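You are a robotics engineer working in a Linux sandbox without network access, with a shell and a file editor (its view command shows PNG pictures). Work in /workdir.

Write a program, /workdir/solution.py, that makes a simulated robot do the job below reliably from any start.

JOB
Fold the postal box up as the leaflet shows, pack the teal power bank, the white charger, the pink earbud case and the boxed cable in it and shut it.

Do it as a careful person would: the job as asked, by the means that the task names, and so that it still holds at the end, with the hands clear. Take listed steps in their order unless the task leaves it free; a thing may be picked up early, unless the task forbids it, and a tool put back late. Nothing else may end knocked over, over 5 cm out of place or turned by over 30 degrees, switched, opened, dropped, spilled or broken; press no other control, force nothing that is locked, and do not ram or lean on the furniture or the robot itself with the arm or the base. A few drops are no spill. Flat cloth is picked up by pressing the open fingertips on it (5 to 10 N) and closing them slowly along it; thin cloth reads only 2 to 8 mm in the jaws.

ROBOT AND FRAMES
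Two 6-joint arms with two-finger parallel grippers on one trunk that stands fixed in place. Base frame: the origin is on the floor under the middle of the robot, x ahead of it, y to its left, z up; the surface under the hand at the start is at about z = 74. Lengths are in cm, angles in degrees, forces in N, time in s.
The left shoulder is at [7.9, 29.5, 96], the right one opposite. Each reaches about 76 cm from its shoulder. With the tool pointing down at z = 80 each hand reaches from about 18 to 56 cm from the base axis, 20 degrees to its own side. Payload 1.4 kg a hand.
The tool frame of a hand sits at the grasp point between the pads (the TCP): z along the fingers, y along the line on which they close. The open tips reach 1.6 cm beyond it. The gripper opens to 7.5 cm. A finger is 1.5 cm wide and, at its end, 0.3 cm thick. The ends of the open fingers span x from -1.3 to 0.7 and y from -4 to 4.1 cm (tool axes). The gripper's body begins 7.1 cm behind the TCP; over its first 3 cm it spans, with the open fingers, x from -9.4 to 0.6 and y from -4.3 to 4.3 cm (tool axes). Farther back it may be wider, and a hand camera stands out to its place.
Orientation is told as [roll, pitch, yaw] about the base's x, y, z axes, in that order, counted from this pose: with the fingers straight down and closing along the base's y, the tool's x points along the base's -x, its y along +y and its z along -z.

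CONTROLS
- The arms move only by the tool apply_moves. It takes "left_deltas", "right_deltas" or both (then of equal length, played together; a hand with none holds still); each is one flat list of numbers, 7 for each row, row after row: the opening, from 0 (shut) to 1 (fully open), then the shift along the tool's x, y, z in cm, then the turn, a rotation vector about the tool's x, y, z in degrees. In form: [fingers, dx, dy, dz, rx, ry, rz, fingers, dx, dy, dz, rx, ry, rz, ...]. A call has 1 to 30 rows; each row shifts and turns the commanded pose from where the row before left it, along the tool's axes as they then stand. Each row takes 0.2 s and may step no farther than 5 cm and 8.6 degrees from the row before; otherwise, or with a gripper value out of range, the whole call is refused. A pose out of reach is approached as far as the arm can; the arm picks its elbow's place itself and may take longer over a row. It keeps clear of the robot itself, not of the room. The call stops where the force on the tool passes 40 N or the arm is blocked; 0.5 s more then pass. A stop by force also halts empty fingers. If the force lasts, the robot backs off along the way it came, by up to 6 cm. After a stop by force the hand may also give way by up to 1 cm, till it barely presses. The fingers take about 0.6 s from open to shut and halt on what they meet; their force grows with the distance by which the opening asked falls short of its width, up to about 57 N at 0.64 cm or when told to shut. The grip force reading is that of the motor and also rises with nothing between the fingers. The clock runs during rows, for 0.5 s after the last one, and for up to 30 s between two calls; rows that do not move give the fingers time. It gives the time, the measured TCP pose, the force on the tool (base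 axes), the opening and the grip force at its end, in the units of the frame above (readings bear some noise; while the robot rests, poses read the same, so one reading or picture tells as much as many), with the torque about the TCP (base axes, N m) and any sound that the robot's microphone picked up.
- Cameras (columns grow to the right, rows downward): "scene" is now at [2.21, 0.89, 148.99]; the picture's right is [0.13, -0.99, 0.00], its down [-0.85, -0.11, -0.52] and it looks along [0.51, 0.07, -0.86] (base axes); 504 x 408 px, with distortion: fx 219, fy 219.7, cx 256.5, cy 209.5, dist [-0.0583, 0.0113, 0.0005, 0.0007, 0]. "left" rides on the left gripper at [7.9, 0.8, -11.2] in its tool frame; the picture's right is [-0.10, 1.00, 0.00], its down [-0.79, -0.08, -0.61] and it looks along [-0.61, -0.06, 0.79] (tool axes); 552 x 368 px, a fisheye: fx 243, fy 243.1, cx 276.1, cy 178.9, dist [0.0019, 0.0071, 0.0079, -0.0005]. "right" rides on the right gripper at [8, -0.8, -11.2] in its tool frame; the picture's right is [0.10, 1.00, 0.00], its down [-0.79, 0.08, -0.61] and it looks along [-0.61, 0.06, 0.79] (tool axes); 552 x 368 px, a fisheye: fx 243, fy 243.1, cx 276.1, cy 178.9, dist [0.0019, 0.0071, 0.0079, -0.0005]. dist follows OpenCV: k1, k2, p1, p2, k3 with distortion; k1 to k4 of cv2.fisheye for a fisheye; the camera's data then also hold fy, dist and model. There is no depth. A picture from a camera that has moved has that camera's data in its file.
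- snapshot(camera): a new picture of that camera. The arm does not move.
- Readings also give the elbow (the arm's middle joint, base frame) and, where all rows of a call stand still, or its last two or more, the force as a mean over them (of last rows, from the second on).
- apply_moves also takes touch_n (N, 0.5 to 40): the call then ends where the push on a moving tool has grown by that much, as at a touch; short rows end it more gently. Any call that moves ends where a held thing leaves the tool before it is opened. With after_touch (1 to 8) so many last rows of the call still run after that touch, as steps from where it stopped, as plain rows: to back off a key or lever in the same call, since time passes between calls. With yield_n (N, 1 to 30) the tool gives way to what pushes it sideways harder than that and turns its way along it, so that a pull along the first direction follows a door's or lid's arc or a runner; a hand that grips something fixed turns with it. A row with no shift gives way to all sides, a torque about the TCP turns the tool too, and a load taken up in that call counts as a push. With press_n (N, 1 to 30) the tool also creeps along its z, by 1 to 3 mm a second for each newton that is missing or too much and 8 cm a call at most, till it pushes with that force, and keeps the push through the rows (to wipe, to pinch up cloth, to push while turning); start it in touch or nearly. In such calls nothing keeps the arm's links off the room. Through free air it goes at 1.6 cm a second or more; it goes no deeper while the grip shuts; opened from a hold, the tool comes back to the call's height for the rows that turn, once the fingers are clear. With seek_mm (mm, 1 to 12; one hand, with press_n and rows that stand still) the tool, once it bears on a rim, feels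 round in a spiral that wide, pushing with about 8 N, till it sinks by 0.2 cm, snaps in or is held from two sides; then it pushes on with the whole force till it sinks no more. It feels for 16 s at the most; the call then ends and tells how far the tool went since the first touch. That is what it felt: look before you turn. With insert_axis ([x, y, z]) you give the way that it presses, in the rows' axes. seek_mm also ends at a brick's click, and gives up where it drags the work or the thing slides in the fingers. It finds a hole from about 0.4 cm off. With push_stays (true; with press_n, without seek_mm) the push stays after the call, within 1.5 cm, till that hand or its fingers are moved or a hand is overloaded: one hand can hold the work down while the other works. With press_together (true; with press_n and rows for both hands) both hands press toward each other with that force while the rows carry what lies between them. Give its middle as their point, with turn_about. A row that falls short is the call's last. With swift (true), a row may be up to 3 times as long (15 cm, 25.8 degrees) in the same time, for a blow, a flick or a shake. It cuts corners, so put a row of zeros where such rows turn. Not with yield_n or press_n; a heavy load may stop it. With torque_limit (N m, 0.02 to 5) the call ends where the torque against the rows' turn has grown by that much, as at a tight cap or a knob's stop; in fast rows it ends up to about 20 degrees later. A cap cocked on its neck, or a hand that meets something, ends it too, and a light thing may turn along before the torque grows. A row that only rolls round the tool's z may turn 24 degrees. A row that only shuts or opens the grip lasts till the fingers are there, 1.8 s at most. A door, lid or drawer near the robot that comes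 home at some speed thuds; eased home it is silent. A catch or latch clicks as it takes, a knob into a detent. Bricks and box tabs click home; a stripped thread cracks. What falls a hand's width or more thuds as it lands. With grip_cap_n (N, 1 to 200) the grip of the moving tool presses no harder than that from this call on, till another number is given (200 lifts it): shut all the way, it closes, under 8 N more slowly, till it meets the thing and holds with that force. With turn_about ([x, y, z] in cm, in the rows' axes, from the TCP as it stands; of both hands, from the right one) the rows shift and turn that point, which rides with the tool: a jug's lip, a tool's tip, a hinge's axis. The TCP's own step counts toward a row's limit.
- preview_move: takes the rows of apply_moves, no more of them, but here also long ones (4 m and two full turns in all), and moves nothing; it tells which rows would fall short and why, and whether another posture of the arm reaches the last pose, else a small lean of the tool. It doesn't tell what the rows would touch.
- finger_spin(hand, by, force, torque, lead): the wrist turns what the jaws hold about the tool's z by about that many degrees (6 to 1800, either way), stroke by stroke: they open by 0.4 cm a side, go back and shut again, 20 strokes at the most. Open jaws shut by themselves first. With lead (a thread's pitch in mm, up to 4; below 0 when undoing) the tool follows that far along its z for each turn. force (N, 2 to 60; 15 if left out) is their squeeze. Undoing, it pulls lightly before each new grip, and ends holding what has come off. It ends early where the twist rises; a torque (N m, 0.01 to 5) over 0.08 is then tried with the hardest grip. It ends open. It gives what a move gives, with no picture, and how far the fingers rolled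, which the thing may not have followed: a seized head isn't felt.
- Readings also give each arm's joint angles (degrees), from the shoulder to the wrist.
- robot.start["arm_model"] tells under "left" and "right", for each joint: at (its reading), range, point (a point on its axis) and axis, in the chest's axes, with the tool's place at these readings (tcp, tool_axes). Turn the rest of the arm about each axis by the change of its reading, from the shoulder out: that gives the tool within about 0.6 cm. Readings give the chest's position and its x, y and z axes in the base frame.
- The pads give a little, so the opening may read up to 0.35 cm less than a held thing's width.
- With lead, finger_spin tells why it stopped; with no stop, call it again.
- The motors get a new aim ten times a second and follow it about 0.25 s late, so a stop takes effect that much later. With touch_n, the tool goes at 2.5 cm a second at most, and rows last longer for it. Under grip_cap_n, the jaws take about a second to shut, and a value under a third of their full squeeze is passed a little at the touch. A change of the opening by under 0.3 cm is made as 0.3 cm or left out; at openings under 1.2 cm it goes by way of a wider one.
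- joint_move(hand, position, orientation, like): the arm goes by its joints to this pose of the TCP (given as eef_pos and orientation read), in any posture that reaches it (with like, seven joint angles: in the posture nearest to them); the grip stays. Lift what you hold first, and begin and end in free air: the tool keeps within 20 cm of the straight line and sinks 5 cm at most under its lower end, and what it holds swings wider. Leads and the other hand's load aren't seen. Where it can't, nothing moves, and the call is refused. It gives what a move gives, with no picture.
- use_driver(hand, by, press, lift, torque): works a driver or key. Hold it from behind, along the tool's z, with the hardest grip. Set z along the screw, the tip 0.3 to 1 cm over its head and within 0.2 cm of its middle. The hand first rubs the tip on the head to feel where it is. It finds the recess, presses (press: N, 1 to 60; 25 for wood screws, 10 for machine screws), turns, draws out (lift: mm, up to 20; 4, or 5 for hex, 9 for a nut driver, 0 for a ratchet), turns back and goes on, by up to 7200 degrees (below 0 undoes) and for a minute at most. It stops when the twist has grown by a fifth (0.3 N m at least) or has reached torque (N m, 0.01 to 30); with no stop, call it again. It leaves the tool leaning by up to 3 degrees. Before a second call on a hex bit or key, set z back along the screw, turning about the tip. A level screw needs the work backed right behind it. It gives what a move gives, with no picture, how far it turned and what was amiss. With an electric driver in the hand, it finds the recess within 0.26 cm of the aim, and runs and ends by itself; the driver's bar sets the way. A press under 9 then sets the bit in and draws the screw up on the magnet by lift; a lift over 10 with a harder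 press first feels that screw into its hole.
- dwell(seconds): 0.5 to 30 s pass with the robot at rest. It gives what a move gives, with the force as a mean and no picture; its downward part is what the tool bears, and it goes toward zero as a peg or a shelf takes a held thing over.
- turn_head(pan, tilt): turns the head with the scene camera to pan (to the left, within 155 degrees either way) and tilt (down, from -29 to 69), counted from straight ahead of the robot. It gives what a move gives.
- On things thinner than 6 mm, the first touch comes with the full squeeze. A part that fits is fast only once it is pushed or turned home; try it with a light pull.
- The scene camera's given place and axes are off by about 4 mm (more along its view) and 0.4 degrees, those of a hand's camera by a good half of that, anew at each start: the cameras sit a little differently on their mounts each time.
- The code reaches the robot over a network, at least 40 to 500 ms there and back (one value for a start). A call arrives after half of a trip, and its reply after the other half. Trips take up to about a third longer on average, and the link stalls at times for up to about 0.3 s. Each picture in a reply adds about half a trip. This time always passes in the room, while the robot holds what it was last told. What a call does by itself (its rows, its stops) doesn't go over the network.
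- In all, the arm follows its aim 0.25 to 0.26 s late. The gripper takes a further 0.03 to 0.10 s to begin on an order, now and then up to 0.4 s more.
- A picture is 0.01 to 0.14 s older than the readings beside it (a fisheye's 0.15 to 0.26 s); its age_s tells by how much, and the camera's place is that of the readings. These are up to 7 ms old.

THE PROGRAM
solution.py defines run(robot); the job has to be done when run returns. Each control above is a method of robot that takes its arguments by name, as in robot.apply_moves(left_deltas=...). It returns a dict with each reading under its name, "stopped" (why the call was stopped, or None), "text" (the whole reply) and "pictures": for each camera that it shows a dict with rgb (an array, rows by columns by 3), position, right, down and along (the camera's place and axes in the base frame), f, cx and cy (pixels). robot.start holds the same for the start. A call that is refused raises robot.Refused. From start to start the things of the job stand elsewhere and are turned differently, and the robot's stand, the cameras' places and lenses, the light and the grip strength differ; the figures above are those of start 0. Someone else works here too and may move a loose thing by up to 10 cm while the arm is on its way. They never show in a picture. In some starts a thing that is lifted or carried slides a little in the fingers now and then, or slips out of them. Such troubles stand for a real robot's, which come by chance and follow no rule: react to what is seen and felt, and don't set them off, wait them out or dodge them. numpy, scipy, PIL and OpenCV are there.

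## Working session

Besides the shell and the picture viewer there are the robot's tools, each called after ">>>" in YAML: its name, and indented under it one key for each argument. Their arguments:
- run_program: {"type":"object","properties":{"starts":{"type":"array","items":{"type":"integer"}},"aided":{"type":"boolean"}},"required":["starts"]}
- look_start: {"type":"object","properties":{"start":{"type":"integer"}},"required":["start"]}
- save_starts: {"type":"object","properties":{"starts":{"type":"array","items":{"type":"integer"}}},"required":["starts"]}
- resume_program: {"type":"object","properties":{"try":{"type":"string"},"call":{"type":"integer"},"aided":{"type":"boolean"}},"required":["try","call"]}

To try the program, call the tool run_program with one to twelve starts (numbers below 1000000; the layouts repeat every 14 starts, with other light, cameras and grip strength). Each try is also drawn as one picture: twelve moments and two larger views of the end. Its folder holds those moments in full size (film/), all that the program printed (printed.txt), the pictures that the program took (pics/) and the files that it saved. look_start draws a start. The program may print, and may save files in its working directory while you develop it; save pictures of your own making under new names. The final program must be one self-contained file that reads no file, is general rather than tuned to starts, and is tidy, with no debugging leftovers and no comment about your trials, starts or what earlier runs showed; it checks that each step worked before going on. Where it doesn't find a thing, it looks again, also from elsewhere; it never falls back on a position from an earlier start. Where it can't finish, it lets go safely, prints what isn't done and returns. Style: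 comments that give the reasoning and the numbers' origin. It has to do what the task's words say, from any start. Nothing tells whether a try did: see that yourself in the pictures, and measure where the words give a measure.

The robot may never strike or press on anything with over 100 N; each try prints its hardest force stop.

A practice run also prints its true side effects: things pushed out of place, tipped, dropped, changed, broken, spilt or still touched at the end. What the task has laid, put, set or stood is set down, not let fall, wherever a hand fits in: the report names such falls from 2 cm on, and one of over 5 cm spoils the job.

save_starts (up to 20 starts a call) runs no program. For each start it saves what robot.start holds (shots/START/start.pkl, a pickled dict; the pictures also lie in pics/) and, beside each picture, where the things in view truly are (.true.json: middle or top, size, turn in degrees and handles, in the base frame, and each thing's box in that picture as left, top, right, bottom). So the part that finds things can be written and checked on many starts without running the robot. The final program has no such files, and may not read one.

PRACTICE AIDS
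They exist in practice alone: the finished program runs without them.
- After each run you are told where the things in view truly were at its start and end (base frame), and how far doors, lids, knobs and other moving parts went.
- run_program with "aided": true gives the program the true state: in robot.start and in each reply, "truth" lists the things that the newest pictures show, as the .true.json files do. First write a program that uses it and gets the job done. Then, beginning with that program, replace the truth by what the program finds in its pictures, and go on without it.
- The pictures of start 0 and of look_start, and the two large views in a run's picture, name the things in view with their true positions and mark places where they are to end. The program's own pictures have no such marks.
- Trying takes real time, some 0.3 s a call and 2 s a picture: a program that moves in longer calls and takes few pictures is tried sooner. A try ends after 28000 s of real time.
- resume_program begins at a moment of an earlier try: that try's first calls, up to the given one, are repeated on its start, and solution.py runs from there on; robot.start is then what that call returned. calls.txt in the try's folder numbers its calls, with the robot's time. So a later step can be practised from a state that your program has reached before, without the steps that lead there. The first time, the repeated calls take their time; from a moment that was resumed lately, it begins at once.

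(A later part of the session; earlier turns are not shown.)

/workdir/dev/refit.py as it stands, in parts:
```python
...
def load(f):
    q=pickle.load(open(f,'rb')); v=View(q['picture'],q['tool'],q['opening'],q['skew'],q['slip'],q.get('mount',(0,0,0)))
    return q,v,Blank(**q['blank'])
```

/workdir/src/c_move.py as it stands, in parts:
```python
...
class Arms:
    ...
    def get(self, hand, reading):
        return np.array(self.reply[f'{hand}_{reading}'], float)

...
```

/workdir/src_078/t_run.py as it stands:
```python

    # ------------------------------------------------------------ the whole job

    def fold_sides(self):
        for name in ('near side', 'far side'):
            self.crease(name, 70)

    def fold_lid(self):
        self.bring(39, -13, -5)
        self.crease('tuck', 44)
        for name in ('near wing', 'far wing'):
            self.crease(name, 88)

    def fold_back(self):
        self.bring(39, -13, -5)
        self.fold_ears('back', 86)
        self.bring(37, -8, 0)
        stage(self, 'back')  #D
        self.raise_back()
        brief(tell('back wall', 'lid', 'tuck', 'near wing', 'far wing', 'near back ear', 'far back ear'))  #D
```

```bash
cd /workdir; cat src/m_fold.py src/p_pack.py src/t_run.py
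```

```text
    # ------------------------------------------------------------ folding up

    def finger(self, hand, blank, point, lean, opening, which=0, force=(0, 0, 0), pitch=0.):
        """A pose with the jaws along the box and the fingers leaning toward its front by `lean`,
        such that a fingertip (`which`: -1 the back one, 1 the front one) is at a point of the box."""
        R = blank.axes() @ straddle(Y, 1, lean, -pitch)
        tip = blank.world(point)
        return (*pushing(hand, tip - R @ [0, which * opening / 2, TIP], R, tip, blank.axes() @ force), opening)

    def bring(self, x, y, yaw):
        stage(self, 'bring')  #D
        x, y = self.spot(x, y, yaw)
        for _ in range(3):
            self.inspect('near side', spread=0.1)
            if np.hypot(x - self.blank.x, y - self.blank.y) < 1.5 and abs(yaw - self.blank.yaw) < 3:
                return
            self.place(x, y, yaw); brief('p')
        self.inspect('near side', spread=0.1)

    def fold_front_ears(self):
        for end in ('near', 'far'):
            name = end + ' front ear'
            stage(self, name)  #D
            for tries in range(4):
                self.inspect(end + ' side', spread=0.1, inward=9)
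                brief(tell(name, end + ' side'))  #D
                if self.blank.bent[name] >= 55:
                    break
                if tries == 3:
                    raise Trouble(f'the {name} does not stay in')
                spot = (6 if end == 'near' else -6, 16.5)
                self.twist(name, 118 + 8 * tries, {end + ' side': 89}, lambda: self.hold('left', spot, -50))

    def at_front(self, ahead, z, lean, opening, press=0, which=-1):
        """The left hand, leaning away from the box, with a fingertip `ahead` of the front wall's foot."""
        return self.finger('left', self.blank, [-2.5, FRONT + ahead, z], -lean, opening, which, (0, 0, -press))

    def raise_front(self, grip):
        """The right hand lifts the blank so that the left jaws get round the inner wall. As a
        loose slot they keep the three panels in line while they swing them up."""
        def slot(angle, radius=7., opening=0.9):
            return self.at_front(radius * cos(angle), CARD / 2 + radius * sin(angle), 90 - angle, opening, which=0)

        self.arms.move({'right': [grip(self.blank, 4.5)]}, step=1.5)
        lag = self.arms.settle('left', *self.at_front(12.5, 2, 60, 5, which=1))
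        p, R, _ = self.at_front(7.9, 1.3, 60, 5, which=1)
        self.arms.move({'left': [(p + lag, R, 5)]}, step=1)
        state(self, 'under')  #D
        # while the sides lean outward, the ears' tips stand high enough for the wall to push them in
        self.arms.move({'right': [grip(self.blank, 0), grip(self.blank, -0.2, angle=72)]}, step=1.5)
        self.arms.move({'left': [slot(30)]}, still=3)
        state(self, 'held')  #D
        self.arms.move({'left': [slot(angle) for angle in range(40, 91, 10)]}, step=1, still=2)
        state(self, 'up')  #D
        self.arms.move({'right': [grip(self.blank, -0.2, angle=91)]}, step=1.5)
        self.arms.move({'left': [slot(angle) for angle in range(80, 49, -10)] + [slot(50, 9, 3), slot(50, 13, 3)]}, step=1.5)
        self.blank.bent['front wall'] = 46.

    def seat_tabs(self):
        """With the left jaws astride the rolled wall, bring its tabs into the floor's slots. A pinch
        carries them there; they drop in as the jaws let go while bearing down, and click under
        a push from above. Gives whether they did."""
        at = self.at_front
        self.arms.clicks = 0
        self.arms.move({'left': [at(-2.2, 1.2, 2, 2.4)]}, step=1, still=2)
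        self.arms.move({'left': [at(-1.6, 1.4, 2, 1.8)]}, step=1, still=2)
        for opening in (0.5, 0.65, 0.3):
            self.arms.move({'left': [at(-0.35, 1.9, 2, opening, which=0), at(-0.35, 1, 2, opening, 16, 0)]}, step=0.3)
            state(self, 'pinched')  #D
            self.arms.move({'left': [at(-0.35, 0.9, 2, 2.6, 10, 0)]}, still=2)
            self.arms.move({'left': [at(-0.35, 6.5, 2, 2.6, which=0)]}, step=2)
            state(self, 'let go')  #D
            if not self.arms.clicks:
                self.arms.move({'left': [at(-0.5, 6.5, 5, 0)]}, still=2)
                self.arms.move({'left': [at(-0.5, 4.9, 5, 0, 14), at(-0.5, 6.5, 5, 0)]}, step=0.5)
                state(self, 'press')  #D
            if self.arms.clicks:
                return True
            self.arms.move({'left': [at(-0.35, 6.5, 2, 2.6, which=0)]}, still=2)
            if self.arms.move({'left': [at(-0.35, 2, 2, 2.6, which=0)]}, step=1, touch_n=15):
                break       # the wall has sprung open
        return False

    def roll_front(self):
        """The left hand rolls the wall's inner half over the ears, pinches the two halves together
        and presses the tabs into the floor, while the right hand holds the near side upright."""
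        at = self.at_front
        self.arms.travel('left', *at(7, 10, 30, SPAN))
        self.align('left')
        self.arms.move({'left': [at(13, 9, 55, 5)]})
        grip = self.take_side(lean=28, v=-3)
        self.raise_front(grip)
        self.arms.move({'left': [at(9, 10, 40, SPAN)]})
        cheat(self); right = self.blank  #D
        self.look('left')
        state(self, 'looked')  #D
        lag = self.arms.settle('left', *at(9, 6, 58, 4.3))
        self.arms.move({'left': [at(8.8 * cos(a), 8.8 * sin(a), lean, 4.3) for a, lean in ((42, 58), (55, 53), (70, 48))] + [at(1.5, 9.1, 45, 4.3)]}, step=1)
        state(self, 'up')  #D
        for step in ((0, 9.2), (-1.5, 8.9), (-2.8, 8.1), (-3.5, 6.9), (-3.4, 5.9)):
            self.arms.move({'left': [at(*step, 45, 4.3)]}, step=0.7)
            state(self, step)  #D
        for step in ((-3, 5.2, 27, 3.8), (-3.1, 4.2, 15, 3.5), (-3.1, 3.2, 5, 3.5), (-3.1, 2, 2, 3.5), (-3.1, 1.2, 2, 3.5)):
            self.arms.move({'left': [at(*step, 8)]}, step=1)
            state(self, step[:2])  #D
        self.seat_tabs()
        self.arms.move({'left': [at(6, 10, 35, SPAN)]})
        self.blank = right
        self.release_side(grip)
        cheat(self); state(self, 'free')  #D

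    def fold_front(self):
        self.bring(38, -19, 6)
        self.fold_front_ears()
        self.bring(39, -13, -2)
        stage(self, 'front')  #D
        self.roll_front()
        brief(tell('front wall', 'wall top', 'inner wall'), 'clicks', self.arms.clicks)  #D
        self.park('left')
        if self.blank.bent['front wall'] < 84:
            raise Trouble('the front wall does not lock')

    def behind(self, blank, angle, lean=45., opening=0., radius=18.):
        """The right hand with its front fingertip on a circle round the back wall's foot."""
        return self.finger('right', blank, [0, BACK - radius * cos(angle), radius * sin(angle)], lean, opening, 1, pitch=20)

    def take_front(self, u, pitch):
        """The left hand pinches the rolled wall, to steady and to carry the box."""
        def at(z, opening):
            return self.finger('left', self.blank, [u, FRONT - 0.35, z], 0, opening, pitch=pitch)

        self.arms.travel('left', *self.at_front(7, 10, 30, SPAN))
        self.align('left')
        self.arms.move({'left': [at(7, 3.5)]})
        self.arms.move({'left': [at(2, 3.5)]}, step=1.5)
        self.arms.move({'left': [at(2, 0)]}, still=3)
        if not 0.4 < self.arms.get('left', 'gripper_width') < 1.4:
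            raise Trouble('the left hand has missed the front wall')

    def release_front(self):
        self.arms.shift('left', 0, 3., still=2)
        self.arms.shift('left', 6 * Z, step=2)

    def carried(self, blank):
        """The pose in which the left hand, which has the front wall, holds the box as `blank`."""
        p, R = self.arms.goal('left')
        return blank.world(self.blank.local(p)), blank.axes() @ self.blank.axes().T @ R, 0

    def carry(self, x, y, yaw, tilt=0.):
        """Move, turn and tip the box by its front wall."""
        goal = Blank(*self.spot(x, y, yaw), yaw, self.blank.bent, tilt)
        (p, R, _), (q, S, _) = self.arms.goal('left') + (0,), self.carried(goal)
        self.arms.move({'left': [(p + 0.4 * Z, R, 0), (q + 0.4 * Z, S, 0), (q, S, 0)]}, step=1.5, angle=3, still=2)
        self.blank = goal

    def fold_in(self, name, enough, peak, gap=None):
        """Fold a flap till it stays at `enough` degrees."""
        stage(self, name)  #D
        for _ in range(5):
            if self.blank.bent[name] >= enough:
                return
            if gap is None or self.blank.bent[name] < 42:
                self.twist(name, peak, {'back wall': 48, 'lid': 4} if 'wing' in name else None)
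                peak += 10
            else:
                self.hem(name, gap)
                gap = max(gap - 0.35, 0)
            brief(tell(name))  #D
        raise Trouble(f'the {name} does not stay in')

    def raise_back(self):
        """The left hand tips the box so that the lid rises off the table; the right one gets
        under it and pushes the back wall upright. The finger keeps its distance from the hinge,
        for it would catch in the tuck flap's crease and buckle the lid if it slid."""
        blank = self.blank
        level, tipped = self.carried(blank), self.carried(Blank(blank.x, blank.y, blank.yaw, tilt=12))
        self.arms.travel('right', *self.behind(blank, 10, 55, radius=27.5), clear=7)
        self.arms.move({'left': [tipped]}, angle=3, still=2)
        self.arms.move({'right': [self.behind(blank, 3, 55, radius=radius) for radius in (27.5, 22.5)]}, step=1.5)
        lidstate(self, 'under')  #D
        self.arms.move({'left': [level], 'right': [self.behind(blank, 15, 55, radius=22.7)]}, step=1.5, angle=3)
        lidstate(self, 'level')  #D
        arc = [self.behind(blank, angle, np.interp(angle, [45, 80], [55, 45]), radius=22.7) for angle in range(28, 109, 10)]
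        self.arms.move({'right': arc}, step=2, still=2)
        lidstate(self, 'up')  #D
        self.arms.move({'right': arc[::-1] + [self.behind(blank, 28, 55, radius=28)]}, step=2.5)
        blank.bent.update({'back wall': 35., 'lid': 7.})
        lidstate(self, 'rest')  #D

    def shut(self):
        """The right hand swings the lid over and ends with one finger on it and the other behind
        the back wall, so that the box can't slide while the left hand guides the tuck flap in."""
        right = self.blank

        def lid(slope, along=5.5, ahead=0.5, lean=45, push=0):
            point = [0, BACK + ahead + along * cos(slope) - 0.14 * sin(slope), HIGH + along * sin(slope) + 0.14]
            return self.finger('right', right, point, lean, SPAN, 1, (0, 0, -push), np.interp(slope, [30, 70], [0, 20]))

        def tuck(v, z, lag=0.):
            p, R, _ = self.finger('left', self.blank, [0, v, z], -35, 0)
            return p + lag, R, 0

        self.arms.travel('left', *self.finger('left', self.blank, [0, 12, 9], -35, SPAN))
        self.look('left')
        self.arms.move({'left': [self.finger('left', self.blank, point, -55, 0) for point in ([0, 12, 5], [0, 9.4, 3])]}, step=2)
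        self.arms.travel('right', *self.behind(right, 16, 55, radius=27), clear=22)
        self.arms.move({'right': [self.behind(right, a, np.interp(a, [30, 60], [55, 45]), SPAN * (a > 50)) for a in range(16, 101, 12)]}, step=2)
        lidstate(self, 'over')  #D
        self.arms.move({'right': [lid(72, 12, 0), lid(72, ahead=0), lid(55, ahead=0), lid(40, ahead=0)]}, step=1.5)
        self.arms.settle('right', *lid(25))
        lidstate(self, 'low')  #D
        self.arms.move({'left': [self.finger('left', self.blank, point, lean, 0) for point, lean in (([0, 13, 4], -55), ([0, 13, 11], -40))]}, step=2)
        cheat(self); self.look('left'); lidstate(self, 'look')
        lag = self.arms.settle('left', *tuck(10.5, 12))
        self.arms.move({'left': [tuck(9, 10.2, lag), tuck(7.5, 9, lag)]}, step=0.5)
        lag = self.arms.settle('left', *tuck(6.2, 8.5), lag)
        lidstate(self, (self.blank.local(self.arms.tip('left')).round(1).tolist(), lag.round(1)))  #D
        for slope, v, z in ((20, 6.4, 7.7), (15, 6.7, 6.6), (10, 6.9, 5.8)):
            self.arms.move({'left': [tuck(v, z, lag)], 'right': [lid(slope)]}, step=0.4)
            lidstate(self, (slope, self.blank.local(self.arms.tip('left')).round(1).tolist()))  #D
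        self.arms.move({'right': [lid(7, ahead=0.2)]}, step=0.4)
        lidstate(self, 7)  #D
        self.arms.move({'left': [self.finger('left', self.blank, point, -35, 0) for point in ([0, 9.5, 6.5], [0, 14, 9])]}, step=1.5)
        lidstate(self, 'left off')  #D
        self.arms.move({'right': [lid(2, ahead=0, lean=35), lid(-2, ahead=0, lean=30, push=15)]}, step=0.4, still=3)
        lidstate(self, 'pressed')  #D
        self.arms.move({'right': [lid(2, ahead=0, lean=30), lid(20, ahead=0, lean=30), lid(70, 9, -3, 30)]}, step=1)
        lidstate(self, 'off')  #D

    # ------------------------------------------------------------ packing

    def locate(self, name):
        self.robot.snapshot(camera='scene'); t = TRUTH[name]  #D
        return np.array(t['centre']), t['yaw'] + 90  #D

    def draw_nearer(self, name, centre, yaw):
        """Hook a leaning finger over a thing's far top edge and slide it toward the shoulder."""
        (length, width, height), away = ITEMS[name][0], (centre - SHOULDER['left']) * [1, 1, 0]
        out, depth = max(((turn(Z * (yaw + a))[:, 0], width if a % 180 else length) for a in range(0, 360, 90)), key=lambda way: way[0] @ away)
        hook = centre + (height / 2 - 0.6) * Z + (depth / 2 + 1.2) * out
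        poses = [(hook - TIP * R[:, 2], R) for lean in (50, 57, 64) for side in (1, -1) for R in [straddle(out, side, lean)]]
        p, R = max(poses, key=lambda pose: min(8, *(self.arms.ease('left', pose[0] + up * Z, pose[1]) for up in (0, 3))))
        far = min(16., np.linalg.norm(away) - 46)
        self.arms.travel('left', p + 3 * Z, R, 0, clear=5)
        lag = self.arms.settle('left', p + 2 * Z, R, 0)
        path = [(*pushing('left', p - d * out + lag, R, hook - d * out, -9 * Z), 0) for d in np.linspace(0, far, 5)]
        self.arms.move({'left': [(p + lag, R, 0)] + path}, step=0.8)
        self.arms.move({'left': [(p - (far - 1) * out + 5 * Z, R, 0)]}, step=2)

    def pack_one(self, name):
        (length, width, height), (u, v, facing) = ITEMS[name]

        def over(point, heading, rise):
            """The wedge-shaped fingers fit between the walls best when pitched by 20 degrees."""
            R = turn(Z * (heading - 180)) @ turn(-Y * 20) @ DOWN
            return point + rise * Z - TIP * R[:, 2], R

        for _ in range(3):
            centre, yaw = self.locate(name)
            foot = centre - (height / 2 - 0.55) * Z
            room, heading = max((min(self.arms.ease('left', *over(foot, k, r)) for r in (0, 6)), k) for k in (yaw, yaw + 180))
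            if room > 4:
                break
            self.draw_nearer(name, centre, yaw)
        a = self.arms
        a.travel('left', *over(foot, heading, 6), SPAN, clear=7)
        keep(self, name + ' above')  #D
        lag = a.settle('left', *over(foot, heading, 2.5), SPAN)
        keep(self, name + ' close')  #D
        a.settle('left', *over(foot, heading, 0), SPAN, lag)
        p, R = a.goal('left')
        a.move({'left': [(p, R, 0)]}, still=6, grip_cap_n=22)
        a.move({'left': [(p + 3 * Z, R, 0)]}, step=1.5)
        slot, heading = self.blank.world([u, v, CARD + 0.55]), facing + self.blank.yaw
        a.travel('left', *over(slot, heading, 6.5), 0, clear=7.3)
        keep(self, name + ' over')  #D
        lag = a.settle('left', *over(slot, heading, 5.5), 0)
        a.settle('left', *over(slot, heading, 0.2), 0, lag)
        p, R = a.goal('left')
        a.move({'left': [(p, R, width + 0.7)]}, still=3)
        a.move({'left': [(p + 7 * Z, R, None)]}, step=1.5)
        a.move({'left': [(p + 7 * Z, R, SPAN)]}, grip_cap_n=200)
        keep(self, name + ' left')  #D
        log(name, self.blank.local(self.locate(name)[0])); brief(name[:4], (self.blank.local(self.locate(name)[0]) - [u, v, height / 2 + CARD]).round(1))  #D

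    def pack(self):
        stage(self, 'pack')  #D
        for name in sorted(ITEMS, key=lambda name: np.linalg.norm(self.locate(name)[0] - SHOULDER['left'])):
            self.pack_one(name)

    # ------------------------------------------------------------ the whole job

    def fold_sides(self):
        self.crease('far side', 79)
        self.crease('near side', 79)

    def fold_back(self):
        stage(self, 'take')  #D
        self.take_front(-4, 30)
        self.fold_in('far back ear', 86, 100, 1.15)
        self.park('right')
        self.release_front()
        self.take_front(0, 18)
        self.carry(39, -12, 0)
        self.fold_in('near back ear', 86, 100, 1.15)
        stage(self, 'back')  #D
        self.raise_back()

    def fold_lid(self):
        self.carry(39, -5, -46, 19)
        self.fold_in('far wing', 86, 178)
        self.fold_in('near wing', 86, 178)
        self.park('right')
        self.carry(39, -8, 0)
        self.fold_in('tuck', 44, 100)
        self.carry(36.5, -8, 0)
        self.release_front()
```

```bash
cd /workdir; cat src/y_dev.py; ls runs/097_start9 runs/096_start9 | head -80; cat runs/097_start9/printed.txt | tail -40
```

```text
np.set_printoptions(suppress=True, linewidth=200)
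TRUTH = {}; DEV = {'n': 0, 'draw': True, 'quiet': False}
LAST = [None]
def log(*a):
    a = [x.round(1) if isinstance(x, np.ndarray) else x for x in a]
    a = [x for x in a if not (isinstance(x, str) and (x == '' or x[0] in '~(' and not DEV.get('steps', True)))]
    if DEV.get('loud', True): print(*a)
    with open('detail.txt', 'a') as f: print(*a, file=f)
def brief(*a):
    if not DEV.get('loud', True): print(*a, end=' ', flush=True)
def stage(job, name):
    savestate(job)
    log(f'== {name} call {job.robot.calls}'); brief(f"\n[{''.join(w[0] for w in name.split()) if ' ' in name else name}@{job.robot.calls}]")
def tname(n):
    return {'tuck': 'lid flap', 'floor': ''}.get(n, n.replace('near', 'right').replace('far', 'left').replace('wing', 'lid wing'))
def tell(*names):
    return ','.join(f"{TRUTH[tname(n)]['now']:.0f}" + '?' * (TRUTH[tname(n)]['call'] < DEV['spy'].calls - 3) if tname(n) in TRUTH else '?' for n in names)
def tall(tag=''):
    b = TRUTH.get('postal box')
    log('  ', tag, b and (b['centre'], round(b['yaw'] % 360 - 180), b['tilt']), {n: round(TRUTH[tname(n)]['now']) for n in PANELS if tname(n) in TRUTH and abs(TRUTH[tname(n)]['now']) > 1})
class Spy:
    def __init__(s, r): s.r = r; s.start = r.start; s.Refused = r.Refused; s.take(r.start); s.calls = 0; DEV['spy'] = s
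    def take(s, rd):
        tr = rd.get('truth') or []
        new = {t['name'].replace('postal box ', ''): t for t in (tr['things'] if isinstance(tr, dict) else tr)}
        for t in new.values(): t['call'] = getattr(s, 'calls', 0)
        TRUTH.update(new)
        if 'lid' in new and 'back wall' not in new and 'postal box' in TRUTH:
            b = TRUTH['postal box']; B = true_blank(); q = (np.array(new['lid']['centre']) - b['centre']) @ B.R; l = new['lid']['now']
            TRUTH['back wall'] = dict(now=np.degrees(np.arctan2(q[2], BACK - q[1]) - np.arctan2(8.15 * sin(l), 4.81 + 8.15 * cos(l))), call=new['lid']['call'])
        for l in rd.get('text', '').split('\n'):
            if 'sound' in l or 'click' in l or 'thud' in l: log('   HEARD', l[:100])
        return rd
    def __getattr__(s, k):
        def f(**kw):
            s.calls += 1
            if s.calls > DEV.get('maxcalls', 9999): brief('MAXCALLS'); raise SystemExit
            return s.take(getattr(s.r, k)(**kw))
        return f
def drawn(view, blank):
    im = view.rgb[:, :, ::-1].astype(np.uint8).copy()
    for p, _, _ in blank.rims():
        for q in view.project(p):
            if abs(q).max() < 2000: cv2.circle(im, (int(round(q[0])), int(round(q[1]))), 0, (255, 120, 0), -1)
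    keep, face, uv, ac, wd = marks(view, blank); miss, found = match(view, uv, ac, wd, 3)
    for q, m, f in zip(uv, miss, found): cv2.circle(im, (int(round(q[0])), int(round(q[1]))), 1, (0, 255, 0) if f and abs(m) < 1.5 else (0, 0, 255), -1)
    return im
def seen(cam, view, blank, share, loose=None):
    import pickle
    DEV['n'] += 1; b = TRUTH.get('postal box')
    err = (np.array([blank.x, blank.y, blank.yaw]) - [(t := true_blank()).x, t.y, t.yaw]).round(1) if b else ''
    if not DEV['quiet'] or share < DEV.get('share', 0.6):
        log(f"  v{DEV['n']} {cam[0]} {share:.2f} at {blank.x:.1f},{blank.y:.1f},{blank.yaw:.0f} err{err}", *([view.skew.round(1), view.slip.round(1)] if view.tool else []),
            *[f'{n} {blank.bent[n]:.0f}/{tell(n)}' for n in loose or {}])
    if DEV['draw']:
        cv2.imwrite(f"v{DEV['n']:03d}.jpg", drawn(view, blank))
        pickle.dump(dict(picture=small(view.picture), cam=cam, call=DEV['spy'].calls, who=callers(), tool=view.tool, opening=view.opening, skew=view.skew, slip=view.slip, mount=view.mount, blank=dict(x=blank.x, y=blank.y, yaw=blank.yaw, bent=blank.bent, tilt=blank.tilt), loose=loose,
                         truth={n: TRUTH[tname(n)]['now'] for n in PANELS if tname(n) in TRUTH}, box=b), open(f"v{DEV['n']:03d}.pkl", 'wb'))
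def from_truth(job):
    for c in ('scene', 'left', 'right'): job.robot.snapshot(camera=c)
    b = TRUTH['postal box']
    job.blank = Blank(*b['centre'][:2], b['yaw'] % 360 - 180, {n: TRUTH[tname(n)]['now'] if tname(n) in TRUTH else 0. for n in PANELS})

def probe(job, hand, name, crease, L, side):
    if not DEV.get('probe'): return ''
    a = job.arms; v = a.view(hand); th = TRUTH[tname(name)]['now']; out = np.array([*PANELS[name][2], 0.])
    B = Blank(job.blank.x, job.blank.y, job.blank.yaw, {n: TRUTH[tname(n)]['now'] if tname(n) in TRUTH else 0. for n in PANELS})
    B, _ = search(v, B, 3, (0,)); B, sh = fit(v, B, None, skew=2.5, reaches=(14, 9, 5, 3, 3)); DEV['n'] += 1
    p, R = v.tool[0] + v.slip, turn(v.skew) @ v.tool[1]; w = v.opening
    two = lambda q: np.array([(B.local(q) - [*crease, 0]) @ out, B.local(q)[2]])
    A, Bt = two(p + R @ [0, -side * w / 2, TIP]), two(p + R @ [0, side * w / 2, TIP]); e = unit(Bt - A)
    E = np.array([L * cos(th) + .135 * sin(th), .135 + L * sin(th) - .135 * cos(th)]) - Bt
    rd = np.degrees(np.arcsin(side * a.true(hand)[1][2, 1])); cm = np.degrees(np.arcsin(side * a.goal(hand)[1][2, 1]))
    lag = B.axes().T @ (a.read(hand)[0] - a.aimed[hand][0])
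    return f"\n        p{DEV['n']} {sh:.2f} th{th:.0f} A{A.round(2)} roll {np.degrees(np.arctan2(e[1], e[0])):.1f} read {rd:.1f} cmd {cm:.1f} edge pen {E @ e:.2f} up {E @ [-e[1], e[0]]:.2f} lag {lag @ out:.2f},{lag[2]:.2f} box {B.x:.2f}"
REC = []
def record(a, hands):
    for h in hands:
        if not a.reply['stopped']: REC.append((h, a.aimed[h], a.read(h), a.get(h, 'joint angles'), a.get(h, 'ft_force'), a.get(h, 'ft_torque')))
def dump():
    import pickle; pickle.dump(REC, open('rec.pkl', 'wb'))
NOTE = []
def note(foot):
    a, h = foot.arms, foot.hand
    if not DEV.get('steps', True): NOTE.append(''); return
    a.robot.snapshot(camera=h)
    NOTE.append(f"r{foot.roll:.0f}:{tell(*DEV['flap'].split(','))} S{foot.squeeze():.0f} w{a.get(h, 'gripper_width'):.1f}" + (f" N{foot.felt():.0f}" if abs(foot.felt() - foot.push) > 4 else ''))
def cheat(job):
    job.robot.snapshot(camera='right'); job.robot.snapshot(camera='scene')
    for n in PANELS:
        if tname(n) in TRUTH: job.blank.bent[n] = TRUTH[tname(n)]['now']

def stopnote(t):
    import inspect
    if 'as much as' in t: return
    who = '<'.join(f.function for f in inspect.stack()[2:5])
    t = t.replace('out of reach, approached as far as the arm can', 'OOR').replace('(1 is at the shoulder)', '').replace('the force on the tool passed its limit at', 'force').split('(the readings')[0]
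    log('   STOP', who + ' ' + t[:110]); brief('STOP', who.split('<')[0], t.split('the arm ')[-1].replace('would meet the ', '')[:22] if 'OOR' in t else t[-28:]); DEV['stops'] = DEV.get('stops', 0) + 1
    if DEV['stops'] > DEV.get('maxstops', 2): log(*NOTE); raise SystemExit

def resumed(robot, run=None, call=None):
    job = Job(Spy(robot)); from_truth(job); DEV.update(quiet=True)
    job.robot.calls += call
    d = [d for d in STATES if d['calls'] <= call][-1]
    job.edge, job.tray = d['edge'], np.array(d['tray']); a = job.arms
    for h in SHOULDER: a.skew[h], a.slip[h], a.mounts[h] = np.array(d['skew'][h]), np.array(d['slip'][h]), [np.array(m) for m in d['mount'][h]]
    job.blank.bent = {**d['bent']}; cheat(job)
    return job
def savestate(job):
    import json; a = job.arms
    if job.edge is None: return
    with open('states.txt', 'a') as f: print(json.dumps(dict(calls=job.robot.calls, edge=job.edge, tray=job.tray[::3].round(1).tolist(), bent={k: round(float(v)) for k, v in job.blank.bent.items()},
        skew={h: a.skew[h].round(2).tolist() for h in SHOULDER}, slip={h: a.slip[h].round(2).tolist() for h in SHOULDER}, mount={h: [np.median(a.mounts[h], axis=0).round(2).tolist()] if a.mounts[h] else [] for h in SHOULDER})), file=f)
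def state(job, tag=''):
    job.robot.snapshot(camera='left'); job.robot.snapshot(camera='right'); a = job.arms
    p, R = a.true('left'); t = job.blank.local(p + R @ [0, -a.get('left', 'gripper_width') / 2, TIP]) - [0, 8.64, 0]
    log(tag, tell('front wall', 'wall top', 'inner wall'), tabat(), '|', tell('near side', 'far side'), '|', tell('near front ear', 'far front ear'), t[1:].round(1), a.get('left', 'ft_force').round(), f"w{a.get('left', 'gripper_width'):.1f} g{a.get('left', 'grip_force'):.0f}", *([TRUTH['postal box']['centre'][:2], TRUTH['postal box']['tilt']] if DEV.get('box') != (str(TRUTH['postal box']['centre'][:2]), TRUTH['postal box']['tilt']) else []))
    DEV['box'] = str(TRUTH['postal box']['centre'][:2]), TRUTH['postal box']['tilt']

def lidstate(job, tag=''):
    for c in ('scene', 'left', 'right'): job.robot.snapshot(camera=c)
    b = TRUTH['postal box']; a = job.arms
    log(tag, tell('back wall', 'lid', 'tuck'), '|', tell('near wing', 'far wing'), '|', tell('near back ear', 'far back ear'), a.get('right', 'ft_force').round(), a.get('left', 'ft_force').round(), b['centre'][:2], round(b['yaw'] % 360 - 180), b['tilt'] or '')
def keep(job, tag):
    import pickle
    v = job.arms.view('left'); DEV['n'] += 1
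    pickle.dump(dict(picture=small(v.picture), tool=v.tool, opening=v.opening, skew=v.skew, slip=v.slip, mount=v.mount, tag=tag, truth=dict(TRUTH), blank=vars(job.blank)), open(f"i{DEV['n']:03d}.pkl", 'wb'))

def small(p):
    return {**p, 'rgb': cv2.imencode('.png', np.asarray(p['rgb'], np.uint8))[1]}
def callers():
    import inspect
    return [f.function for f in inspect.stack()[2:7]]

def tabat():
    f, a, b = (TRUTH[n]['now'] for n in ('front wall', 'wall top', 'inner wall'))
    return f"tab {4.8 * cos(f) + .68 * cos(f + a) + 4.83 * cos(f + a + b):.2f}" if a + b > 150 else ''

def true_blank(B=None):
    b = TRUTH['postal box']; yaw = b['yaw'] % 360 - 180; tilt = float(b['tilt']) if b['tilt'] > 2.5 else 0.
    c = np.array(b['centre']) - Blank(0, 0, yaw, None, tilt).world([0, 0, CARD / 2])
    return Blank(c[0], c[1], yaw, B and B.bent, tilt)
runs/096_start9:
calls.txt
detail.txt
film
film.png
i002.pkl
i003.pkl
i004.pkl
i005.pkl
i006.pkl
i007.pkl
i008.pkl
i009.pkl
i010.pkl
i011.pkl
i012.pkl
i013.pkl
i014.pkl
i015.pkl
i016.pkl
i017.pkl
pics
printed.txt
solution.py
states.txt
v001.jpg
v001.pkl
v018.jpg
v018.pkl
v019.jpg
v019.pkl

runs/097_start9:
calls.txt
detail.txt
film
film.png
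pics
printed.txt
solution.py
v001.jpg
v001.pkl
v002.jpg
v002.pkl
  v1 l 0.82 at 34.5,-9.2,-2 err[-0.1 -0.1 -0.4] [ 0.1  0.3 -4.4] [-0.2  1.2  0.1]
over 4,4,48? | 89,89? | 74,70 [ 1.  0. -1.] [-1. -1.  1.] [34.6, -9.1] -2
low 3,4,48? | 89?,89 | 74,72 [-1.  1.  1.] [ 0. -0.  1.] [34.6, -9.1] -2
  v2 l 0.71 at 34.4,-9.2,-3 err[-0.2 -0.1 -0.6] [-0.4 -0.4 -4.3] [-0.2  1.2  0.1]
look 3,4,48? | 89?,89? | 74,72 [-0.  1. -0.] [ 1. -1. -0.] [34.6, -9.1] -2
([-0.0, 6.2, 8.4], array([ 0.3, -0.4,  0. ])) 3,4,48? | 89?,89? | 74,72 [-0.  0.  0.] [-1.  0.  0.] [34.6, -9.1] -2
(20, [0.1, 6.4, 7.7]) 3,4,48? | 89?,89? | 74,72 [0. 0. 1.] [ 0. -1.  0.] [34.6, -9.1] -2
(15, [0.1, 6.7, 6.5]) 2,4,48? | 89?,89? | 74,72 [-0. -1.  4.] [-0.  0. -1.] [34.6, -9.1] -2
(10, [0.1, 6.9, 5.8]) 0,4,48? | 89?,89? | 74,72 [ 0. -1.  5.] [0. 1. 1.] [34.6, -9.1] -2
7 0,4,48? | 89?,89? | 74,72 [ 0. -0.  8.] [ 0. -1.  1.] [34.6, -9.1] -2
left off 0,4,48? | 89?,89? | 74,72 [ 0. -2.  8.] [ 2. -0. -0.] [34.6, -9.1] -2
pressed 0,4,48? | 89?,89? | 74,66 [-1.  2. 10.] [ 0.  0. -0.] [34.6, -9.1] -2
off 0,4,48? | 89,89 | 74,64 [ 1. -0. -0.] [ 1. -0. -0.] [34.6, -9.1] -2
0,4,48 | 89,89 | 74,64 [ 0. -0. -1.] [ 0. -0.  0.] [34.6, -9.1] -2
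```

View /workdir/runs/097_start9/film.png

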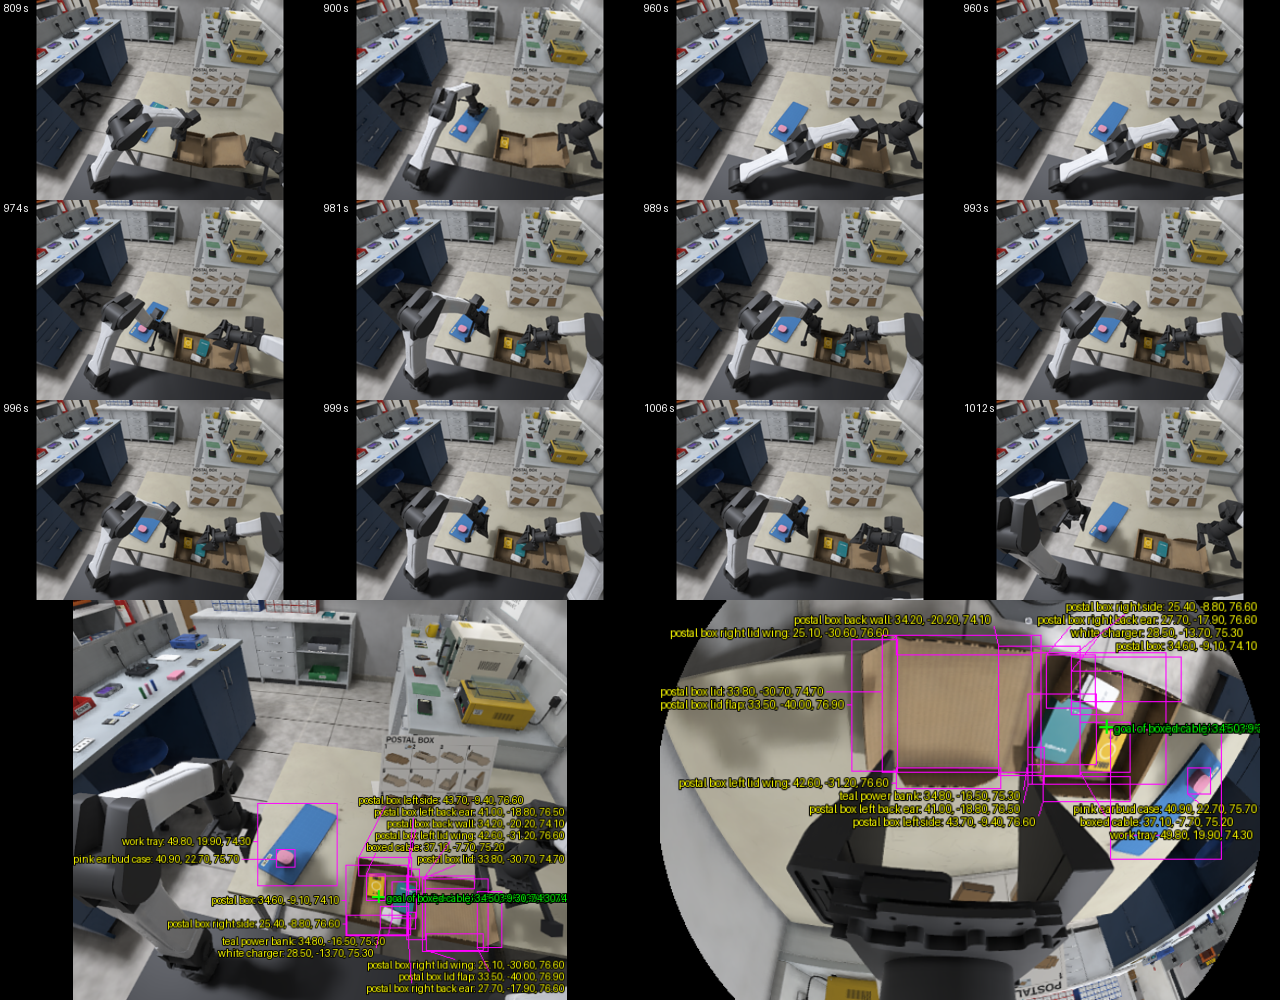

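```bash
cd /workdir; for d in runs/07[8-9]* runs/08* runs/09*; do echo -n "$(basename $d):$(ls $d/v*.pkl 2>/dev/null | wc -l)/$(ls $d/pics 2>/dev/null | grep -c png) "; done; echo; cat dev/off.py; cat dev/sheet.py; cat dev/showi.py; ls dev; df -h . | tail -1; ls runs/095_start9/pics | head; cat runs/095_start9/pics/$(ls runs/095_start9/pics | grep json | head -1) | head -c 1500
```

```text
078_start0:30/89 078_start2:36/127 078_start6:47/140 079_start0:3/11 079_start13:3/8 079_start2:3/8 079_start5:3/8 079_start6:3/8 079_start9:4/14 080_start0:4/17 080_start13:4/17 080_start2:4/17 080_start6:4/14 081_start0:11/75 081_start13:10/64 081_start2:10/74 081_start5:12/64 081_start6:10/40 081_start9:11/81 082_start0:25/74 082_start11:24/71 082_start2:23/68 082_start6:26/77 082_start8:25/74 082_start9:48/143 083_start9:0/3 084_start0:14/43 084_start2:11/38 084_start6:26/125 084_start9:24/119 085_start9:7/75 086_start9:2/60 087_start9:2/60 088_start9:0/22 089_start9:0/14 090_start9:6/54 091_start9:11/95 092_start0:0/3 093_start9:10/136 094_start9:13/91 095_start9:11/82 096_start9:3/77 097_start9:2/46 
import glob
exec(''.join(open(f).read() for f in sorted(glob.glob('/workdir/src/*.py'))))
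np.set_printoptions(suppress=True,precision=1,linewidth=200,legacy='1.25')
def fake(B):
    job=Job.__new__(Job); a=Arms.__new__(Arms); job.arms=a; job.blank=B
    a.skew={h:np.zeros(3) for h in SHOULDER}; a.slip={h:np.zeros(3) for h in SHOULDER}; return job
import sys, cv2, numpy as np
def sheet(fs,out,cols=3,sc=1.0):
    ims=[]
    for f in fs:
        im=cv2.imread(f) if isinstance(f,str) else f
        im=cv2.resize(im,None,fx=sc,fy=sc,interpolation=cv2.INTER_AREA if sc<1 else cv2.INTER_CUBIC)
        if isinstance(f,str): cv2.putText(im,f.split('/')[-1][:-4],(4,14),0,0.5,(0,255,255),1)
        ims.append(im)
    h=max(i.shape[0] for i in ims); w=max(i.shape[1] for i in ims); rows=-(-len(ims)//cols)
    S=np.zeros((rows*h,min(cols,len(ims))*w,3),np.uint8)
    for k,i in enumerate(ims): S[k//cols*h:k//cols*h+i.shape[0],k%cols*w:k%cols*w+i.shape[1]]=i
    cv2.imwrite(out,S)
if __name__=='__main__':
    sheet(sys.argv[3:],'/workdir/tmp/o.png',int(sys.argv[1]),float(sys.argv[2]))
import sys,pickle,glob,cv2,numpy as np
sys.path.insert(0,'/workdir/dev'); from sheet import sheet
ims=[]
for f in sys.argv[3:]:
    d=pickle.load(open(f,'rb')); im=cv2.imdecode(d['picture']['rgb'],1)[:,:,::-1].copy(); cv2.putText(im,f[-8:-4]+' '+str(d.get('tag',d.get('who',''))),(4,14),0,0.55,(0,255,255),1); ims.append(im)
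sheet(ims,'/workdir/tmp/o.png',int(sys.argv[1]),float(sys.argv[2]))
body.py
cam.py
crop.py
dims.py
e_front.py
e_preview.py
e_twohand.py
ear.py
kin.py
l_sweep.py
lay.py
lib0.py
lib1.py
lib2.py
off.py
reach1.py
rect.py
refit.py
selfc.pkl
selfc.py
sheet.py
showi.py
stiff.py
tsee.py
/dev/vda        252G  3.8G   78G   5% /
696_scene.json
696_scene.png
697_scene.json
697_scene.png
698_left.json
698_left.png
699_right.json
699_right.png
700_right.json
700_right.png
{"position": [3.12, 1.5, 150.25], "right": [0.1907, -0.9816, 0.0], "down": [-0.7411, -0.144, -0.6557], "along": [0.6437, 0.125, -0.755], "f": 254.6, "cx": 256.5, "cy": 209.5, "fy": 255.4, "dist": [-0.0583, 0.0113, 0.0005, 0.0007, 0], "model": "radial", "age_s": 0.02}
```

```bash
cd /workdir; python - <<'P'
import pickle,glob,collections
for d in sorted(glob.glob('runs/0[789]*')):
    fs=sorted(glob.glob(d+'/v*.pkl'))
    if not fs or d<'runs/078': continue
    c=collections.Counter()
    for f in fs:
        r=pickle.load(open(f,'rb'))
        w=r.get('who',['?'])
        c[(r.get('cam','?')[0],'<'.join(w[:3]))]+=1
    print(d[5:],dict(c))
P
awk 'NR%60==1' runs/095_start9/calls.txt | cut -c1-100 | head -20
```

```text
078_start0 {('s', 'survey<run<<module>'): 1, ('r', 'look<survey<run'): 1, ('r', 'look<inspect<crease'): 22, ('r', 'look<inspect<bring'): 2, ('r', 'look<inspect<fold_ears'): 4}
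078_start2 {('s', 'survey<run<<module>'): 1, ('r', 'look<survey<run'): 1, ('r', 'look<inspect<crease'): 16, ('r', 'look<inspect<bring'): 2, ('r', 'look<inspect<fold_ears'): 5, ('r', 'look<inspect<raise_front'): 3, ('l', 'look<raise_front<fold_front'): 6, ('r', 'look<inspect<roll_front'): 1, ('l', 'look<roll_front<fold_front'): 1}
078_start6 {('s', 'survey<run<<module>'): 1, ('r', 'look<survey<run'): 1, ('r', 'look<inspect<crease'): 45}
079_start0 {('s', 'survey<run<<module>'): 1, ('r', 'look<survey<run'): 1, ('r', 'look<inspect<run'): 1}
079_start13 {('s', 'survey<run<<module>'): 1, ('r', 'look<survey<run'): 1, ('r', 'look<inspect<run'): 1}
079_start2 {('s', 'survey<run<<module>'): 1, ('r', 'look<survey<run'): 1, ('r', 'look<inspect<run'): 1}
079_start5 {('s', 'survey<run<<module>'): 1, ('r', 'look<survey<run'): 1, ('r', 'look<inspect<run'): 1}
079_start6 {('s', 'survey<run<<module>'): 1, ('r', 'look<survey<run'): 1, ('r', 'look<inspect<run'): 1}
079_start9 {('s', 'survey<run<<module>'): 1, ('r', 'look<survey<run'): 1, ('r', 'look<inspect<run'): 2}
080_start0 {('s', 'survey<run<<module>'): 1, ('r', 'look<survey<run'): 1, ('r', 'look<inspect<run'): 2}
080_start13 {('s', 'survey<run<<module>'): 1, ('r', 'look<survey<run'): 1, ('r', 'look<inspect<run'): 2}
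080_start2 {('s', 'survey<run<<module>'): 1, ('r', 'look<survey<run'): 1, ('r', 'look<inspect<run'): 2}
080_start6 {('s', 'survey<run<<module>'): 1, ('r', 'look<survey<run'): 1, ('r', 'look<inspect<run'): 2}
081_start0 {('s', 'survey<run<<module>'): 1, ('r', 'look<survey<run'): 1, ('r', 'look<inspect<run'): 9}
081_start13 {('s', 'survey<run<<module>'): 1, ('r', 'look<survey<run'): 1, ('r', 'look<inspect<run'): 8}
081_start2 {('s', 'survey<run<<module>'): 1, ('r', 'look<survey<run'): 1, ('r', 'look<inspect<run'): 8}
081_start5 {('s', 'survey<run<<module>'): 1, ('r', 'look<survey<run'): 1, ('r', 'look<inspect<run'): 10}
081_start6 {('s', 'survey<run<<module>'): 1, ('r', 'look<survey<run'): 1, ('r', 'look<inspect<run'): 8}
081_start9 {('s', 'survey<run<<module>'): 1, ('r', 'look<survey<run'): 1, ('r', 'look<inspect<run'): 9}
082_start0 {('s', 'survey<run<<module>'): 1, ('r', 'look<survey<run'): 1, ('r', 'look<inspect<crease'): 23}
082_start11 {('s', 'survey<run<<module>'): 1, ('r', 'look<survey<run'): 1, ('r', 'look<inspect<crease'): 22}
082_start2 {('s', 'survey<run<<module>'): 1, ('r', 'look<survey<run'): 1, ('r', 'look<inspect<crease'): 21}
082_start6 {('s', 'survey<run<<module>'): 1, ('r', 'look<survey<run'): 1, ('r', 'look<inspect<crease'): 24}
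082_start8 {('s', 'survey<run<<module>'): 1, ('r', 'look<survey<run'): 1, ('r', 'look<inspect<crease'): 23}
082_start9 {('s', 'survey<run<<module>'): 1, ('r', 'look<survey<run'): 1, ('r', 'look<inspect<crease'): 46}
084_start0 {('s', 'survey<run<<module>'): 1, ('r', 'look<survey<run'): 1, ('r', 'look<inspect<crease'): 11, ('l', 'look<sweep_near_side<fold_sides'): 1}
084_start2 {('s', 'survey<run<<module>'): 1, ('r', 'look<survey<run'): 1, ('r', 'look<inspect<crease'): 8, ('l', 'look<sweep_near_side<fold_sides'): 1}
084_start6 {('s', 'survey<run<<module>'): 1, ('r', 'look<survey<run'): 1, ('r', 'look<inspect<crease'): 15, ('l', 'look<sweep_near_side<fold_sides'): 1, ('r', 'look<inspect<bring'): 2, ('r', 'look<inspect<fold_ears'): 4, ('l', 'look<roll_front<fold_front'): 1, ('r', 'look<inspect<roll_front'): 1}
084_start9 {('s', 'survey<run<<module>'): 1, ('r', 'look<survey<run'): 1, ('r', 'look<inspect<crease'): 13, ('l', 'look<sweep_near_side<fold_sides'): 1, ('r', 'look<inspect<bring'): 2, ('r', 'look<inspect<fold_ears'): 4, ('l', 'look<roll_front<fold_front'): 1, ('r', 'look<inspect<roll_front'): 1}
085_start9 {('r', 'look<inspect<fold_ears'): 4, ('r', 'look<inspect<bring'): 2, ('l', 'align<roll_front<run'): 1}
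086_start9 {('l', 'align<roll_front<run'): 1, ('l', 'look<roll_front<run'): 1}
087_start9 {('l', 'align<roll_front<run'): 1, ('l', 'look<roll_front<run'): 1}
090_start9 {('l', 'align<take_front<fold_back'): 1, ('r', 'look<peer<fold_in'): 5}
091_start9 {('l', 'align<take_front<fold_back'): 2, ('r', 'look<peer<twist'): 5, ('r', 'look<peer<hem'): 4}
093_start9 {('r', 'look<peer<twist'): 2, ('r', 'look<peer<hem'): 8}
094_start9 {('l', 'align<take_front<run'): 1, ('r', 'look<peer<twist'): 12}
095_start9 {('l', 'align<take_front<run'): 1, ('r', 'look<peer<twist'): 10}
096_start9 {('l', 'look<run<<module>'): 1, ('l', 'look<shut<run'): 2}
097_start9 {('l', 'look<shut<run'): 2}
1 1.8 s apply_moves
61 63.9 s apply_moves
121 127.3 s apply_moves
181 199.9 s snapshot
241 258.0 s apply_moves
301 324.9 s apply_moves
361 384.7 s apply_moves
421 457.9 s apply_moves
481 505.9 s snapshot
541 563.2 s snapshot
601 620.6 s snapshot
661 669.7 s snapshot
721 735.8 s dwell
781 803.1 s apply_moves
```

```bash
cd /workdir; python dev/showi.py 3 0.8 runs/084_start9/v0{03,08,17,19,21,23}.pkl runs/091_start9/v00{2,4,6}.pkl runs/095_start9/v00{2,3,8}.pkl; python - <<'P'
import pickle
r=pickle.load(open('/workdir/runs/095_start9/v003.pkl','rb'))
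print({k:v for k,v in r.items() if k!='picture'})
P
```

```text
{'cam': 'right', 'call': 692, 'who': ['look', 'peer', 'twist', 'fold_in', 'fold_lid'], 'tool': (array([ 34.36, -20.88, 102.17]), array([[-0.62068784, -0.73804727,  0.26463716],
       [-0.71401968,  0.67151382,  0.19810371],
       [-0.32391742, -0.06599558, -0.94378074]])), 'opening': array(7.5), 'skew': array([-0.83767962,  4.28166008,  0.82731424]), 'slip': array([ 0.04071725, -0.33894196,  0.25362222]), 'mount': array([-0.24234582,  0.04286653, -0.03567521]), 'blank': {'x': np.float64(40.19187736149158), 'y': np.float64(-3.3643736025816247), 'yaw': np.float64(-44.32530109565244), 'bent': {'floor': 0, 'front wall': 89.7, 'wall top': 77.5, 'inner wall': 102.9, 'back wall': np.float64(36.83622947546974), 'lid': 8.0, 'tuck': -1.8, 'near side': 90.2, 'near front ear': 89.6, 'near back ear': 90.5, 'near wing': 0.1, 'far side': 90.9, 'far front ear': 90, 'far back ear': 91.3, 'far wing': np.float64(83.10244312662678)}, 'tilt': 16.0}, 'loose': {'far wing': 0.1}, 'truth': {'front wall': 89.7, 'wall top': 77.5, 'inner wall': 102.9, 'back wall': np.float64(37.07127173513015), 'lid': 8.0, 'tuck': -1.8, 'near side': 90.2, 'near front ear': 89.6, 'near back ear': 90.5, 'near wing': 0.1, 'far side': 90.9, 'far back ear': 91.3, 'far wing': 83.1}, 'box': {'name': 'postal box', 'centre': [40.3, -3.9, 77.0], 'size': [18.3, 17.3, 0.3], 'yaw': 136.0, 'tilt': 16, 'foot_top_z': [74.0, 80.1], 'call': 692}}
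```

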